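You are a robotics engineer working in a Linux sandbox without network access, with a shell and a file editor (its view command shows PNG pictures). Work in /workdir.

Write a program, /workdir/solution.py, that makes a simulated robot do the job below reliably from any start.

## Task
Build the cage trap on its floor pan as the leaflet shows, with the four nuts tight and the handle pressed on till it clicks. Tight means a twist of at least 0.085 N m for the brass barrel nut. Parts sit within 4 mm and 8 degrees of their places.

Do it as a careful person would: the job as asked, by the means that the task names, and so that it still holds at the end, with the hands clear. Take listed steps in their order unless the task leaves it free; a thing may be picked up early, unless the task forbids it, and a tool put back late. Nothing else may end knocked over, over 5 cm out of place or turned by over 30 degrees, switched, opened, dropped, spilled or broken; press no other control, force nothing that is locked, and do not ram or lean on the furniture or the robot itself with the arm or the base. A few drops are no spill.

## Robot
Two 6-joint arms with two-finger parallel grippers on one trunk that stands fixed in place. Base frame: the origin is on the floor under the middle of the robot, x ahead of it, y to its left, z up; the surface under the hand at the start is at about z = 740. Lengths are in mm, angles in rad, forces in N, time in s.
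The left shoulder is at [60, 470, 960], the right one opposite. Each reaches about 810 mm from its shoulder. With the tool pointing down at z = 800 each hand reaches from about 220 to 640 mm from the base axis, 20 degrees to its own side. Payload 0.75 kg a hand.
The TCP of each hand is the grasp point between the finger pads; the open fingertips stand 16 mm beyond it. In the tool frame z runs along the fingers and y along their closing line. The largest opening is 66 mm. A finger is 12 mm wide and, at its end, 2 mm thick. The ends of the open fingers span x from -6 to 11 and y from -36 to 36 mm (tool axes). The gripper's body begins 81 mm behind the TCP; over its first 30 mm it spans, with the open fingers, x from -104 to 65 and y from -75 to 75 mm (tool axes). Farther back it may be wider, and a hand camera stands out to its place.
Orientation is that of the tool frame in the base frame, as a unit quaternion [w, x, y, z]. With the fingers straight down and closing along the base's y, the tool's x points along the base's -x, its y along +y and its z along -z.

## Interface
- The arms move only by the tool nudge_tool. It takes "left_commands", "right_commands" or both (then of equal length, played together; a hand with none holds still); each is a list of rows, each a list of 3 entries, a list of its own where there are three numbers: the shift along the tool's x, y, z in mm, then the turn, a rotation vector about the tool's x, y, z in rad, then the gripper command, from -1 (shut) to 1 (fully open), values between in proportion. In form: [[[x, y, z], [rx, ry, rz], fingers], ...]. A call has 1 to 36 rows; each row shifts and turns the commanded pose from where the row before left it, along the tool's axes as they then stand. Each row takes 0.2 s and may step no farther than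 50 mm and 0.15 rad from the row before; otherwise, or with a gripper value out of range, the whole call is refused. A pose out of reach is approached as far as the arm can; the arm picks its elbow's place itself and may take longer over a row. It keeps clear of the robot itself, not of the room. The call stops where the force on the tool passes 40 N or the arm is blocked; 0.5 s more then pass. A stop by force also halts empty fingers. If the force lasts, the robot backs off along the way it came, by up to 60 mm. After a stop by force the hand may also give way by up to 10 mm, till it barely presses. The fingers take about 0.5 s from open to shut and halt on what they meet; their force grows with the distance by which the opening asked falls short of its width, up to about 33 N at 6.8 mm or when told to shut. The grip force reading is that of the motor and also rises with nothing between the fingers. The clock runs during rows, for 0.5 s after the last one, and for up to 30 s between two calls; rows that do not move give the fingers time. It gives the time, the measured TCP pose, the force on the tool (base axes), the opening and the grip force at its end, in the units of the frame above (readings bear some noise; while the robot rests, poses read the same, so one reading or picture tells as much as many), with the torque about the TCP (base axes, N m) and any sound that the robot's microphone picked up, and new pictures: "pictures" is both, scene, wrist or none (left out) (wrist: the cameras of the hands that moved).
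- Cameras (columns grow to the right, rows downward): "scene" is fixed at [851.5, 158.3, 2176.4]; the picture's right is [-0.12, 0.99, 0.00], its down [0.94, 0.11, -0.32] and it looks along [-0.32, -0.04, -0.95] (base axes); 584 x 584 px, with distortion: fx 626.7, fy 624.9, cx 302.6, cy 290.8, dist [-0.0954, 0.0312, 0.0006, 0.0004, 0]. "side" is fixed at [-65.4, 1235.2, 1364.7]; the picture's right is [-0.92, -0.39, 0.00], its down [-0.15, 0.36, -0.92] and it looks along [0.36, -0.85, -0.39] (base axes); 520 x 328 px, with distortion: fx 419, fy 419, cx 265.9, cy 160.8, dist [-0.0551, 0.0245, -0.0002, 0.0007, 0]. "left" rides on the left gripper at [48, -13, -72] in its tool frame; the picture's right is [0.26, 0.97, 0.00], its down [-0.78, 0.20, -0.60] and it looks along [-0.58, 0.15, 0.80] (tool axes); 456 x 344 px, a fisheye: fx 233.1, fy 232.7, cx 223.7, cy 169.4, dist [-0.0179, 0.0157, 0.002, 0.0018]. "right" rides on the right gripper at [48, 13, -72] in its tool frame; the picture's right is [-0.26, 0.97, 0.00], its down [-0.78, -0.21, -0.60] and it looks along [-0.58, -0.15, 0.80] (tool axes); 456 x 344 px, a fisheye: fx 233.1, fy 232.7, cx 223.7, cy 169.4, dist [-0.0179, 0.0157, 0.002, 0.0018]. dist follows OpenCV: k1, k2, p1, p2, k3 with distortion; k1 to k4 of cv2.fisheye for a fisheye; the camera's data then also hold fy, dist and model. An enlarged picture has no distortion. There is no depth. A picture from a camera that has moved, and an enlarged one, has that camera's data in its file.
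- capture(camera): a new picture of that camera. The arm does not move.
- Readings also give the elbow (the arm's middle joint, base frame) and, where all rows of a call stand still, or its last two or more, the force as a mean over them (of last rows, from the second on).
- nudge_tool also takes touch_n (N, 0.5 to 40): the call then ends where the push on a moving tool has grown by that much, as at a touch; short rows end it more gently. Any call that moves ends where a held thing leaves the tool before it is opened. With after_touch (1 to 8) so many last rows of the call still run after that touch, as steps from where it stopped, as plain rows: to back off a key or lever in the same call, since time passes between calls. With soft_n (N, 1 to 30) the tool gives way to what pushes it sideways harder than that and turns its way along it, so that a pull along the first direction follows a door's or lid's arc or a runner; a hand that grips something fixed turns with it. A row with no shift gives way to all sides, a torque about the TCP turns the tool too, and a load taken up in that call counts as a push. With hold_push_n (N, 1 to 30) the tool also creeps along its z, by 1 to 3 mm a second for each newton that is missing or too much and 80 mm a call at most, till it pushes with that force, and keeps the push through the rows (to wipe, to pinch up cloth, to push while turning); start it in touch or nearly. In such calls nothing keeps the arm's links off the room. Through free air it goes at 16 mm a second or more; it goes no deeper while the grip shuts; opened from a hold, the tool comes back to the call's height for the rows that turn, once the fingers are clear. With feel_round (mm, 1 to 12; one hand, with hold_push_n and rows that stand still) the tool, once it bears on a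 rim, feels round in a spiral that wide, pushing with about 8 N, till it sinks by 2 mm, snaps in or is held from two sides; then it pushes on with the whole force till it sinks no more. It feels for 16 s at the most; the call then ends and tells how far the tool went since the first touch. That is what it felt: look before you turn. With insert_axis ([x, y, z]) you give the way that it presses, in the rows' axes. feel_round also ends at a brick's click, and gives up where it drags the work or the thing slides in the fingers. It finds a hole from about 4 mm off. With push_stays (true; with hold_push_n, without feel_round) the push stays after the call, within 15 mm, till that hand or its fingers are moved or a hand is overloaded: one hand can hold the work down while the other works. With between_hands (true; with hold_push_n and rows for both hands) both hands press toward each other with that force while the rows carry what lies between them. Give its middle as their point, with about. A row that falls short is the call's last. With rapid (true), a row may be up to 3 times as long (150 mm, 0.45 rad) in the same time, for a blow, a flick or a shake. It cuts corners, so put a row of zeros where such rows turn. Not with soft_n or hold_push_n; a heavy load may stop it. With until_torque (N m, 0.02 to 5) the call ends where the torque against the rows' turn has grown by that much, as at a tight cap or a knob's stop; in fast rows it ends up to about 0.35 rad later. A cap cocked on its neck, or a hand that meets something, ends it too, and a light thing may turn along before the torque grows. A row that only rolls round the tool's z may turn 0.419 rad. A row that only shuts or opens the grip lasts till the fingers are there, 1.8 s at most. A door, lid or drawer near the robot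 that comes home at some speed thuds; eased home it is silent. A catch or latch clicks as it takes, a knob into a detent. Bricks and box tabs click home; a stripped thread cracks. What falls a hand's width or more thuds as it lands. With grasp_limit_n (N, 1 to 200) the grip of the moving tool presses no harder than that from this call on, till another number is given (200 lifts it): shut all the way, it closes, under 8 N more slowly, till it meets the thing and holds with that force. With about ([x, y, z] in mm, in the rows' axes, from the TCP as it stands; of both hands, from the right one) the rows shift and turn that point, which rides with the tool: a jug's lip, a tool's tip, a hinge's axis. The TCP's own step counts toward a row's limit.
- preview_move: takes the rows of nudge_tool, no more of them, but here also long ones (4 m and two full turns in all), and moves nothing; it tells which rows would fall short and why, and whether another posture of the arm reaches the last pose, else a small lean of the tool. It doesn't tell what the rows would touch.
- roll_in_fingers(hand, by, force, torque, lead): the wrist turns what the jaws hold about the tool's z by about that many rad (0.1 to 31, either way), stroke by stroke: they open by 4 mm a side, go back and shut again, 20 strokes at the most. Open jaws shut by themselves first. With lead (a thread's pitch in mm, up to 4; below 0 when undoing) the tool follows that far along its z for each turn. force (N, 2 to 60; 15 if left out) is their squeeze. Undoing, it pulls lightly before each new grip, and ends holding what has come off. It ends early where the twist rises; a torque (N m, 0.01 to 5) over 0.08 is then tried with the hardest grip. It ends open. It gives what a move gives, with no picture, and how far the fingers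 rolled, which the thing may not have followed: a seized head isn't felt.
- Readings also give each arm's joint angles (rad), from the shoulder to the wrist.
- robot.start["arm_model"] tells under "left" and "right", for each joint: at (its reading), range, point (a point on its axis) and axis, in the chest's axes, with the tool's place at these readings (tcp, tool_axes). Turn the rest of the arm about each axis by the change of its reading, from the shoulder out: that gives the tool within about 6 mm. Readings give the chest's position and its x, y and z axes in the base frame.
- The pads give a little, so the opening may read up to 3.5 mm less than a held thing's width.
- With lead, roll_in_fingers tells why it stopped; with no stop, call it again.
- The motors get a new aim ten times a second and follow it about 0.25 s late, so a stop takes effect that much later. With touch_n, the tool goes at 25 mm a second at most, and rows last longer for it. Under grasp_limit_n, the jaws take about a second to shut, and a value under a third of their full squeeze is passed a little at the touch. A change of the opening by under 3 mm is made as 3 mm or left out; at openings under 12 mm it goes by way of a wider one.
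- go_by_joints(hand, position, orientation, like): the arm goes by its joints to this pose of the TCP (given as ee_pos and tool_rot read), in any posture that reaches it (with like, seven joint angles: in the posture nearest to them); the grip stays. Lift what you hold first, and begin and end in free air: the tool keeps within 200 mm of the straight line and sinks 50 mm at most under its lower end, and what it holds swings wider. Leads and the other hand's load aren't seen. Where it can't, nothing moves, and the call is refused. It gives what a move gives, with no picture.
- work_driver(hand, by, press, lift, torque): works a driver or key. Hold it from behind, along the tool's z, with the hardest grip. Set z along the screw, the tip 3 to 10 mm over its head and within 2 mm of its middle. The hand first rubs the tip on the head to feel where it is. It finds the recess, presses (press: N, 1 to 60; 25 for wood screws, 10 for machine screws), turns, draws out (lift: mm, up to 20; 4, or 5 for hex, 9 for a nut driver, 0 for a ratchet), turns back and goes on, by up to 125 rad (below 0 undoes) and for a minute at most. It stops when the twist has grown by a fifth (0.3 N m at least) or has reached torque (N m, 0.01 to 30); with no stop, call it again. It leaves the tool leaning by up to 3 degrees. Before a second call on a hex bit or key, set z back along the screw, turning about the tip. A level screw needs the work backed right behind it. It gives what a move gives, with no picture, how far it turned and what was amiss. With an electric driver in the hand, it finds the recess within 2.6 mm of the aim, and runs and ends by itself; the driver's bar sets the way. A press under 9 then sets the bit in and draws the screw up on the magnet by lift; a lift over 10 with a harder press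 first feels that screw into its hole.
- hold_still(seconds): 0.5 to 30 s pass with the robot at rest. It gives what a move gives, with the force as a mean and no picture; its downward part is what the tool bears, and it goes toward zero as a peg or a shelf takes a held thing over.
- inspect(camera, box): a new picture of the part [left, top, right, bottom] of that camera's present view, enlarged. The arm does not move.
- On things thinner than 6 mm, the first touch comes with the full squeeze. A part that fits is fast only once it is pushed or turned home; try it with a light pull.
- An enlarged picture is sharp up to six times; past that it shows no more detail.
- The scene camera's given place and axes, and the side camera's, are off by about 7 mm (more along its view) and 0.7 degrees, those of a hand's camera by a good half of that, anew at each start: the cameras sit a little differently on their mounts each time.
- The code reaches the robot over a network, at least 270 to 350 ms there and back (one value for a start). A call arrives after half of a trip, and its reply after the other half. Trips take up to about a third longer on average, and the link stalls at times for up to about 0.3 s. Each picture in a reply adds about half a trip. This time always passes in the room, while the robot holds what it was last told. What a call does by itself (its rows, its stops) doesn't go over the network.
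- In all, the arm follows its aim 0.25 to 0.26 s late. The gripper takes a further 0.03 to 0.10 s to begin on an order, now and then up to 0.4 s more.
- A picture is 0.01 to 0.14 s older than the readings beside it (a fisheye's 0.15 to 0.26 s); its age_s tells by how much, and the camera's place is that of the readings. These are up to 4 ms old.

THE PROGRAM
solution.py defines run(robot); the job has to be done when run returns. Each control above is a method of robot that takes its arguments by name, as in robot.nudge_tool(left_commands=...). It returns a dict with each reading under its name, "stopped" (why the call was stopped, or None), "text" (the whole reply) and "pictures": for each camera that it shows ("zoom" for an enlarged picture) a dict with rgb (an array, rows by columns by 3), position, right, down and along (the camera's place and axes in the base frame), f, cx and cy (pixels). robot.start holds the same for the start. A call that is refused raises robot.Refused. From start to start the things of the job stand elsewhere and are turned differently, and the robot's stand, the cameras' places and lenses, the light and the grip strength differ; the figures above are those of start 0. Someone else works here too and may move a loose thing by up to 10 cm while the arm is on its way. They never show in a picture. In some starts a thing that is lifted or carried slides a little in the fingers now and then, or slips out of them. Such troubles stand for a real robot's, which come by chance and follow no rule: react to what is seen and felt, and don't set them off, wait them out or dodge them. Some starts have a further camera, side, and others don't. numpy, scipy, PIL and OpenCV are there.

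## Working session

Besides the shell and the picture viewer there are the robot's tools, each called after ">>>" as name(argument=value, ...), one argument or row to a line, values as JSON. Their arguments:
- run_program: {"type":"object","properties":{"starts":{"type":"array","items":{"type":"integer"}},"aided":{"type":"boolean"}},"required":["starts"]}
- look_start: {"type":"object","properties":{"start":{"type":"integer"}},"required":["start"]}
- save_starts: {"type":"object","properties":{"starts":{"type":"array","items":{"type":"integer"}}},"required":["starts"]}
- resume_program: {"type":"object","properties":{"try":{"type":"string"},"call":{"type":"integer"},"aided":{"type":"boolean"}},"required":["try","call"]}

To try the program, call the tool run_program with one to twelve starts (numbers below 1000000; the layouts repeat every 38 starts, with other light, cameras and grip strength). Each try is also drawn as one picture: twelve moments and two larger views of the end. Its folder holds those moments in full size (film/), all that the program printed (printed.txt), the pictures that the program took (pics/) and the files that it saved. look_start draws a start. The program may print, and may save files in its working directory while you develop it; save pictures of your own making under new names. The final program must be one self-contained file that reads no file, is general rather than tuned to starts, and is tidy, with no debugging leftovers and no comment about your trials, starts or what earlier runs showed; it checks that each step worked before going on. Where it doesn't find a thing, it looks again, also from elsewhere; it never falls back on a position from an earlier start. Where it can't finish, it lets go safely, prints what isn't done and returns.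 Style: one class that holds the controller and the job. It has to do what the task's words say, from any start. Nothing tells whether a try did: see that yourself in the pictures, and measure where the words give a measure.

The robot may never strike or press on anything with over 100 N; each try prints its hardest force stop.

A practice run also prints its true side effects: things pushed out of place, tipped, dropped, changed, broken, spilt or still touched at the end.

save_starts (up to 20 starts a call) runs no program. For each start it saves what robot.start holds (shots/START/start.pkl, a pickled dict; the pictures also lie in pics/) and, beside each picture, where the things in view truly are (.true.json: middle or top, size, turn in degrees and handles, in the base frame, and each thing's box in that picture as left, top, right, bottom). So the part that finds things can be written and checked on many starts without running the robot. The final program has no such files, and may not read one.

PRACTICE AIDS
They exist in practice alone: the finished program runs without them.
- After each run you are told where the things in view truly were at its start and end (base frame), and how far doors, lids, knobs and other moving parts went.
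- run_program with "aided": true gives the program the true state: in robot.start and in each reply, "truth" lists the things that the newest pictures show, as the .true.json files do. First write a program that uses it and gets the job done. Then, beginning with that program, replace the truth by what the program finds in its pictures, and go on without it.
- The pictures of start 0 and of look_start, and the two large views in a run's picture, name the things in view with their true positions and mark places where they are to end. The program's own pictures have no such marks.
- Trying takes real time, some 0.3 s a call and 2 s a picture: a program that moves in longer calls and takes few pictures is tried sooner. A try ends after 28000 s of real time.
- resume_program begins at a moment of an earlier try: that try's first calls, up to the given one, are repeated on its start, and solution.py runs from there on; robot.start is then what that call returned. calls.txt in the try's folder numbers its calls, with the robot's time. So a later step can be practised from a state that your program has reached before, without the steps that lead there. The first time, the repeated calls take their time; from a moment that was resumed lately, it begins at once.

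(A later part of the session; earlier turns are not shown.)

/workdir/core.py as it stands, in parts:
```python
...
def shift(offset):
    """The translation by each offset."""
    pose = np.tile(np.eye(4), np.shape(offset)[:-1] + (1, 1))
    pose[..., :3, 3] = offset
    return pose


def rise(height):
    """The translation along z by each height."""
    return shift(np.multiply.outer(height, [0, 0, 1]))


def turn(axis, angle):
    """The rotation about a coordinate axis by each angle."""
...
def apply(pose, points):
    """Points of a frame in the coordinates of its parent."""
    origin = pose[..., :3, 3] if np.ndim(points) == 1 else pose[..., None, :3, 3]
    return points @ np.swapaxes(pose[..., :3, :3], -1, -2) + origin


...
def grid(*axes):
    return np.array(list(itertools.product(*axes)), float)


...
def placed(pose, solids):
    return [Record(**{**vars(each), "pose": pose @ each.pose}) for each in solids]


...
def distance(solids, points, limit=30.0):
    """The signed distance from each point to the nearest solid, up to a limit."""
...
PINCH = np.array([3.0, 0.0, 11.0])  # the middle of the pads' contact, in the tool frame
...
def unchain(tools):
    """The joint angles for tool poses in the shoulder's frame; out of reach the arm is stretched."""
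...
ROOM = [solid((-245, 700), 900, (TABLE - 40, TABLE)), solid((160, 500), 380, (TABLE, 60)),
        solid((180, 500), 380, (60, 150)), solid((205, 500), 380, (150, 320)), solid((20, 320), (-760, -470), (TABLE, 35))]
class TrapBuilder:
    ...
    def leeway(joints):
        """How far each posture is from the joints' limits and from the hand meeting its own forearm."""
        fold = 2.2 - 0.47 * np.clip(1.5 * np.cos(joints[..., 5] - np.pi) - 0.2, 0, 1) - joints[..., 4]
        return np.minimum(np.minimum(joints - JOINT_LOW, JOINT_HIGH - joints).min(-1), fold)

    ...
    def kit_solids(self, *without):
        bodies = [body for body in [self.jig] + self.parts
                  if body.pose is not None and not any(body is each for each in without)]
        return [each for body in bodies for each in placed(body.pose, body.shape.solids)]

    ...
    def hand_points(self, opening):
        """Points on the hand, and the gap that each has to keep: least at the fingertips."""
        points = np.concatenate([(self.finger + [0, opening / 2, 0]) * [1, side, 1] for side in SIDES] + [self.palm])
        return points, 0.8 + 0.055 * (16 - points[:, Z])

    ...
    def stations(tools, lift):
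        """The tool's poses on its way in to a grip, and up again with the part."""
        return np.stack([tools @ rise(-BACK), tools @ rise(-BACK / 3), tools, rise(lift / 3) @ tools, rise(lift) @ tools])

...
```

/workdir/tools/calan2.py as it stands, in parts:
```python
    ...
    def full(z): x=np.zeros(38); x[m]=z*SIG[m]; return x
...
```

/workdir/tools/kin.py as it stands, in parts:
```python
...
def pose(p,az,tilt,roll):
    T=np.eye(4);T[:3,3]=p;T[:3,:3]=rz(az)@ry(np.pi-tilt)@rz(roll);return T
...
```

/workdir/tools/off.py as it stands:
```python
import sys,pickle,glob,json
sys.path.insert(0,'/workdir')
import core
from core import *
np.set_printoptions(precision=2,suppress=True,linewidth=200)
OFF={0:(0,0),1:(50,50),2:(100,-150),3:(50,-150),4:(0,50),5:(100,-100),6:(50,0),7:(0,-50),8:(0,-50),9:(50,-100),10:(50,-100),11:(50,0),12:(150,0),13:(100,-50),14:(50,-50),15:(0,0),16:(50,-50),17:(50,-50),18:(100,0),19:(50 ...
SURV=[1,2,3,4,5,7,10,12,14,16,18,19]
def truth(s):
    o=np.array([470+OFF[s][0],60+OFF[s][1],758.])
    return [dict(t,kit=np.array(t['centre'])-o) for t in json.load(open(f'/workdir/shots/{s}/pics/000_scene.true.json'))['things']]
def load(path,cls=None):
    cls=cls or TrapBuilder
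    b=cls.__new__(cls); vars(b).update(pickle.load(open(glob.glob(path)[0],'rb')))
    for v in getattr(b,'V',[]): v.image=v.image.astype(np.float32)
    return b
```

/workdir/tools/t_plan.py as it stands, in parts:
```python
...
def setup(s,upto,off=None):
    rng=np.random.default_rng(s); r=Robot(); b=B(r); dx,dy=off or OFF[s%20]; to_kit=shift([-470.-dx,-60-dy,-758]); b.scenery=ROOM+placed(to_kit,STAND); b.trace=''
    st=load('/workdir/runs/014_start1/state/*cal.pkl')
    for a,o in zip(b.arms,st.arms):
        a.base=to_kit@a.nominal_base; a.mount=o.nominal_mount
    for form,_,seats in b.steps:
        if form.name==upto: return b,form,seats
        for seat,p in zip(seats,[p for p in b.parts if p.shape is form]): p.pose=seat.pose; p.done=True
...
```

```bash
cd /workdir
cat > tools/t_reach.py <<'EOF'
from t_plan import *
def dense(width,points,headings,lean,frame=np.eye(4)):
    return [Record(width=width,tag=(tuple(map(float,p)),h,t),pose=shift(p)@frame@turn(Z,np.radians(h))@turn(Y,np.radians(180-t))@shift(-PINCH)) for p in points for h in headings for t in range(-lean,lean+1,5)]
D={'treadle':dense(3,grid((-12,-6,0,6,12),[41],(12.5,18)),(0,180),70)+dense(32,grid([0],[41],(12.5,18)),(90,-90),70),
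 'bait cup':dense(34,[(0,0,18),(0,0,22)],range(0,360,10),70),
 'bait guard':dense(3,grid((-30,-15,0,15,30),[0],(47,54)),(0,180),90),
 'corner post':dense(20,grid([0],[-3],(95,70,50,30)),(0,180),100)+dense(20,grid([3],[0],(95,70,50,30)),(90,-90),100),
 'long panel':dense(3,grid((-90,-70,-45,0,45,70,90),[0],(85,92)),(0,180),90),
 'end panel':dense(3,grid((-32,-16,0,16,32),[0],(85,92)),(0,180),90),
 'roof':dense(16,grid([0],(7,33),[13]),(90,-90),70)+dense(40,[(0,20,13)],(0,180),75),
 'nut':dense(14,[(0,0,10)],range(0,360,15),70),
 'handle':dense(18,grid([0],(-28,0,28),[22]),(90,-90),90),
 'lever':dense(14,[(0,0,10),(0,0,12.5)],range(0,360,15),75),
 'shutter':dense(3,grid((-12,0,12),[0],[127]),(0,180),90)}
OFFS=[(0,50),(50,-50),(50,-100),(100,50),(100,0),(100,-50),(100,-100),(100,-150),(150,50),(150,0),(150,-50),(150,-100),(150,-150)]
print(OFFS)
for name,holds in D.items():
  b,form,seats=setup(0,name); parts=[p for p in b.parts if p.shape is form]
  for seat,part in zip(seats,parts):
    for drop in ((0,12,24,36) if 'panel' in name else (0,6) if name in('treadle','bait cup') else (0,)):
      solids=b.kit_solids(part)+ROOM+placed(rise(drop)@seat.pose,form.solids)
      ok=[]
      for h in holds:
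        T=b.stations(rise(drop)@seat.pose@h.pose,seat.entry+5-drop); pts,g=b.hand_points(h.width+10)
        if all((distance(solids,apply(t,pts),10)-g).min()>0 for t in T[[2,4,3,1]]): ok.append(h)
      T=b.stations(rise(drop)@seat.pose@np.array([h.pose for h in ok]),np.full(len(ok),seat.entry+5-drop))[2::2]; row=[]
      for dx,dy in OFFS:
        best=(999,)
        for sd in(1,-1):
            L=inv(shift([60-470-dx,470*sd-60-dy,202]))@T; d=norm(apply(L,np.array([0,0,-199.7])),axis=-1).max(0)-600
            q=unchain(L); q[...,2]=np.maximum(q[...,2],1); d[b.leeway(q).min(0)<.05]=999
            best=min(best,(d.min(),sd,ok[d.argmin()].tag))
        row.append(best)
      print(f'{name[-7:]:8}',seat.pose[:2,3],drop,' '.join(f'{r[0]:4.0f}' for r in row),row[6][1:],row[9][1:])
    part.pose=seat.pose
EOF
cd tools && OMP_NUM_THREADS=1 python3 t_reach.py
```

```text
[(0, 50), (50, -50), (50, -100), (100, 50), (100, 0), (100, -50), (100, -100), (100, -150), (150, 50), (150, 0), (150, -50), (150, -100), (150, -150)]
treadle  [ 0.  -7.5] 0 -124  -27  -52  -41  -13  999  999  -32  999  999  999  999  999 () ()
treadle  [ 0.  -7.5] 6 -202  -92  -61 -140 -103  -64  -34  -75 -104  -70  -33  999  -43 (-1, ((-12.0, 41.0, 18.0), 0, 60)) (1, ((-12.0, 41.0, 18.0), 0, 60))
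ait cup  [ 0. 82.] 0 -123  -30  -64  -31  -13  999  -38  -69  999  999  999  999  -29 (-1, ((0.0, 0.0, 22.0), 60, 55)) ()
ait cup  [ 0. 82.] 6 -124  -38  -71  -56  -13  999  -39  -77 -150  999  999  999  -36 (-1, ((0.0, 0.0, 22.0), 60, 55)) ()
t guard  [ 0. 52.] 0 -235 -125  -81 -176 -139  -99  -58  -79 -142 -107  -70  -27  -51 (1, ((-30.0, 0.0, 54.0), 0, 75)) (1, ((-30.0, 0.0, 54.0), 0, 75))
er post  [ 52. 110.] 0 -180  -81  -46 -104  -76  -46  -13  999  -63  -37   -9  999  999 (1, ((3.0, 0.0, 95.0), -90, -50)) (1, ((3.0, 0.0, 95.0), -90, -50))
er post  [  52. -110.] 0  -67  -67 -101  999    1  -33  -65  -93  999  999    3  -26  -53 (-1, ((0.0, -3.0, 95.0), 0, -50)) ()
er post  [-52. 110.] 0 -298 -189 -145 -238 -201 -162 -121  -78 -202 -168 -132  -93  -52 (1, ((0.0, -3.0, 95.0), 0, 80)) (1, ((0.0, -3.0, 95.0), 0, 80))
er post  [ -52. -110.] 0 -149 -171 -214  -66 -104 -146 -186 -224  -41  -77 -116 -154 -189 (-1, ((3.0, 0.0, 95.0), -90, 80)) (-1, ((3.0, 0.0, 95.0), -90, 80))
g panel  [52.  0.] 0 -100  -19  -31   -6  999  999  999   -1  999  999  999  999  999 () ()
g panel  [52.  0.] 12 -118  -42  -52  -21  -11  999   -5  -18  999  999  999  999  999 (-1, ((-70.0, 0.0, 92.0), 0, 65)) ()
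g panel  [52.  0.] 24 -122  -55  -69  -25  -15   -2  -21  -30  999  999  999  999  999 (-1, ((-90.0, 0.0, 92.0), 0, 80)) ()
g panel  [52.  0.] 36 -127  -55  -70  -28  -19   -7  -21  -31  999  999  999  999  999 (-1, ((-90.0, 0.0, 85.0), 0, 80)) ()
g panel  [-52.   0.] 0 -194 -108 -122 -104  -87  -66  -79  -97  -57  -42  -22  -34  -51 (-1, ((-45.0, 0.0, 92.0), 0, 55)) (1, ((45.0, 0.0, 92.0), 180, 55))
g panel  [-52.   0.] 12 -216 -136 -148 -122 -109  -91 -102 -117  -74  -62  -46  -56  -69 (-1, ((-70.0, 0.0, 92.0), 0, 65)) (1, ((70.0, 0.0, 92.0), 180, 65))
g panel  [-52.   0.] 24 -228 -151 -169 -131 -120 -105 -121 -133  -82  -73  -59  -73  -84 (-1, ((-90.0, 0.0, 92.0), 180, -80)) (1, ((90.0, 0.0, 85.0), 180, 70))
g panel  [-52.   0.] 36 -231 -155 -170 -133 -123 -109 -122 -133  -84  -75  -62  -74  -84 (-1, ((-90.0, 0.0, 92.0), 180, -80)) (1, ((90.0, 0.0, 92.0), 180, 75))
d panel  [  0. 110.] 0 -221 -119  -81 -148 -118  -86  -50  -13 -107  -80  -50  -17  999 (1, ((16.0, 0.0, 92.0), 0, 55)) (1, ((16.0, 0.0, 92.0), 0, 55))
d panel  [  0. 110.] 12 -254 -148 -109 -184 -152 -118  -80  -41 -145 -116  -84  -49  -11 (1, ((-16.0, 0.0, 92.0), 0, 60)) (1, ((-16.0, 0.0, 92.0), 0, 60))
d panel  [  0. 110.] 24 -294 -184 -141 -229 -194 -156 -115  -73 -191 -159 -124  -86  -46 (1, ((-32.0, 0.0, 92.0), 180, -80)) (1, ((-32.0, 0.0, 92.0), 180, -80))
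d panel  [  0. 110.] 36 -295 -185 -142 -230 -195 -157 -116  -74 -193 -160 -125  -87  -47 (1, ((-32.0, 0.0, 92.0), 0, 85)) (1, ((-32.0, 0.0, 92.0), 0, 85))
roof     [0. 0.] 0 -199  -87  -79 -138 -100  -60  -52  -92 -102  -67  -29  -22  -60 (-1, ((0.0, 20.0, 13.0), 0, 70)) (1, ((0.0, 20.0, 13.0), 0, 70))
nut      [ 52. 110.] 0 -259 -164 -127 -163 -148 -128 -103  -59 -114 -101  -82  -48  -18 (1, ((0.0, 0.0, 10.0), 315, 70)) (1, ((0.0, 0.0, 10.0), 315, 70))
nut      [  52. -110.] 0 -131 -157 -188  -50  -75 -120 -142 -163   -9  -35  -76  -96 -111 (-1, ((0.0, 0.0, 10.0), 225, -70)) (-1, ((0.0, 0.0, 10.0), 195, -65))
nut      [-52. 110.] 0 -341 -240 -218 -262 -236 -200 -178 -148 -217 -198 -167 -130 -115 (1, ((0.0, 0.0, 10.0), 150, -65)) (1, ((0.0, 0.0, 10.0), 165, -70))
nut      [ -52. -110.] 0 -186 -234 -258 -134 -171 -191 -222 -256 -100 -122 -160 -191 -211 (-1, ((0.0, 0.0, 10.0), 195, -70)) (-1, ((0.0, 0.0, 10.0), 240, -70))
handle   [ 0. 20.] 0 -177  -96  -92  -79  -67  -50  -47  -64  -30  -19   94  103  -16 (-1, ((0.0, -28.0, 22.0), -90, -80)) (1, ((0.0, 28.0, 22.0), -90, 80))
lever    [  0. -52.] 0 -181 -128 -156 -122  -83  -87 -115 -150  -88  -52  -52  -79 -115 (-1, ((0.0, 0.0, 12.5), 15, 55)) (1, ((0.0, 0.0, 12.5), 345, 75))
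shutter  [   0. -110.] 0  -83 -147 -187  -38  -79 -119 -156 -190  -10  -49  -87 -121 -153 (-1, ((-12.0, 0.0, 127.0), 180, -75)) (-1, ((-12.0, 0.0, 127.0), 180, -75))
```

```bash
cd /workdir
python3 -c "
import pickle
d=pickle.load(open('shots/0/start.pkl','rb'))
m=d['arm_model']['left']
print(m if not isinstance(m,dict) else {k:v for k,v in m.items()})" | cut -c1-1300
cd tools; python3 - <<'EOF'
from off import *
L=pickle.load(open('/workdir/v/loose2.pkl','rb'))
for s in range(20):
    print(s,OFF[s],' '.join(f"{t['name'].split()[-1]}({t['kit'][0]:.0f},{t['kit'][1]:.0f},{t['kit'][2]:.0f})" for t in truth(s) if t['name'].split()[-1] in('cup','lever','nut')), ' '.join(f"H({p[0,3]:.0f},{p[1,3]:.0f},{p[2,3]:.0f};{p[2,2]:.1f})" for n,p in L.get(s,[]) if n=='handle'))
EOF
```

```text
{'at': [0.70319, 0.10961, 0.0, 1.56713, 0.00017, 1.47934, 0.70023], 'range': [[-3.05433, 3.05433], [-1.81514, 1.22173], [0.0, 0.0], [0.03491, 3.10669], [-3.05433, 3.05433], [-1.8326, 2.19911], [-3.05433, 3.05433]], 'point': [[60.0, 470.0, -48.0], [60.0, 470.0, 0.0], [60.0, 470.0, 0.0], [130.2, 410.5, 291.7], [281.9, 281.9, 270.6], [357.7, 217.6, 260.0], [356.6, 218.6, 155.3]], 'axis': [[0.0, 0.0, -1.0], [0.6467, 0.7628, 0.0], [0.0, 0.0, 0.0], [0.6467, 0.7628, 0.0], [-0.7585, 0.6431, 0.1056], [0.6466, 0.7628, -0.0002], [0.0111, -0.0091, 0.9999]], 'slides': [False, False, False, False, False, False, False], 'tcp': [355.6, 219.4, 60.3], 'tool_axes': [[-0.9999, 0.0022, 0.0103], [0.0023, 1.0, 0.0091], [-0.0103, 0.0091, -0.9999]]}
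0 (0, 0) cup(-140,-29,13) lever(129,42,-10) nut(-197,-248,8) nut(-140,-340,8) nut(-46,-366,8) 
1 (50, 50) cup(-220,11,2) lever(118,18,8) nut(-207,-149,-10) nut(-149,-304,8) nut(-45,-268,8) H(-203,-389,-12;0.1)
2 (100, -150) cup(-126,-76,13) lever(-183,-215,8) nut(-193,-126,8) nut(-126,-306,8) nut(-162,-411,8) H(-202,-301,-9;0.0)
3 (50, -150) cup(-190,-126,13) lever(-209,-289,8) nut(-190,-6,8) nut(-45,-384,8) nut(-151,-308,8) H(180,-42,0;-0.0)
4 (0, 50) cup(-179,41,13) lever(-219,-143,-13) nut(-207,-66,-10) nut(-150,-286,8) nut(-70,-427,8) H(-191,-348,-0;1.0)
5 (100, -100) cup(101,-35,13) lever(-169,-36,8) nut(-189,-195,8) nut(-174,-428,8) nut(-160,-283,8) H(-119,-194,-1;1.0)
6 (50, 0) cup(-191,-34,13) lever(-118,14,8) nut(-177,-203,8) nut(-161,-326,8) nut(-43,-410,8) 
7 (0, -50) cup(-66,-160,13) lever(-182,-49,8) nut(-73,-437,8) nut(-49,-339,8) nut(-121,-268,8) H(-153,-168,-0;1.0)
8 (0, -50) cup(-186,0,13) lever(111,9,8) nut(-125,-16,8) nut(-40,-261,8) nut(-168,-293,8) 
9 (50, -100) cup(-138,-218,13) lever(-147,23,8) nut(-199,-292,8) nut(-161,-394,8) nut(-127,-351,8) 
10 (50, -100) cup(-122,18,13) lever(-227,-51,-13) nut(-149,-137,8) nut(-115,-327,8) nut(-47,-423,8) H(138,19,3;-0.0)
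11 (50, 0) cup(-179,43,13) lever(-130,-70,8) nut(-70,-163,8) nut(-53,-422,8) nut(-131,-299,8) 
12 (150, 0) cup(-196,-59,13) lever(-134,-105,8) nut(-176,-425,8) nut(-48,-336,8) nut(-121,-292,8) H(-162,-165,-2;1.0)
13 (100, -50) cup(-196,-144,13) lever(-140,-37,8) nut(-58,-161,8) nut(-90,-421,8) nut(-121,-335,8) 
14 (50, -50) cup(-163,-181,13) lever(107,96,8) nut(33,-152,8) nut(-124,-335,8) nut(-166,-405,8) H(-214,-107,-10;0.0)
15 (0, 0) cup(119,41,13) lever(-188,261,8) nut(-115,-133,8) nut(-173,-374,8) nut(-124,-406,8) 
16 (50, -50) cup(-186,-100,13) lever(120,165,8) nut(-46,-191,8) nut(-143,-357,8) nut(-40,-267,8) H(128,-112,-9;0.0)
17 (50, -50) cup(-128,23,13) lever(-145,-48,8) nut(-187,-271,8) nut(-151,-327,8) nut(-121,-300,8) 
18 (100, 0) cup(-181,320,13) lever(-114,-101,8) nut(-41,-193,8) nut(-42,-400,8) nut(-150,-423,8) H(-193,-117,-2;1.0)
19 (50, -150) cup(-146,-215,13) lever(-213,32,-10) nut(-210,-323,-12) nut(-125,-294,8) nut(-41,-261,8) H(-167,-80,0;1.0)
```

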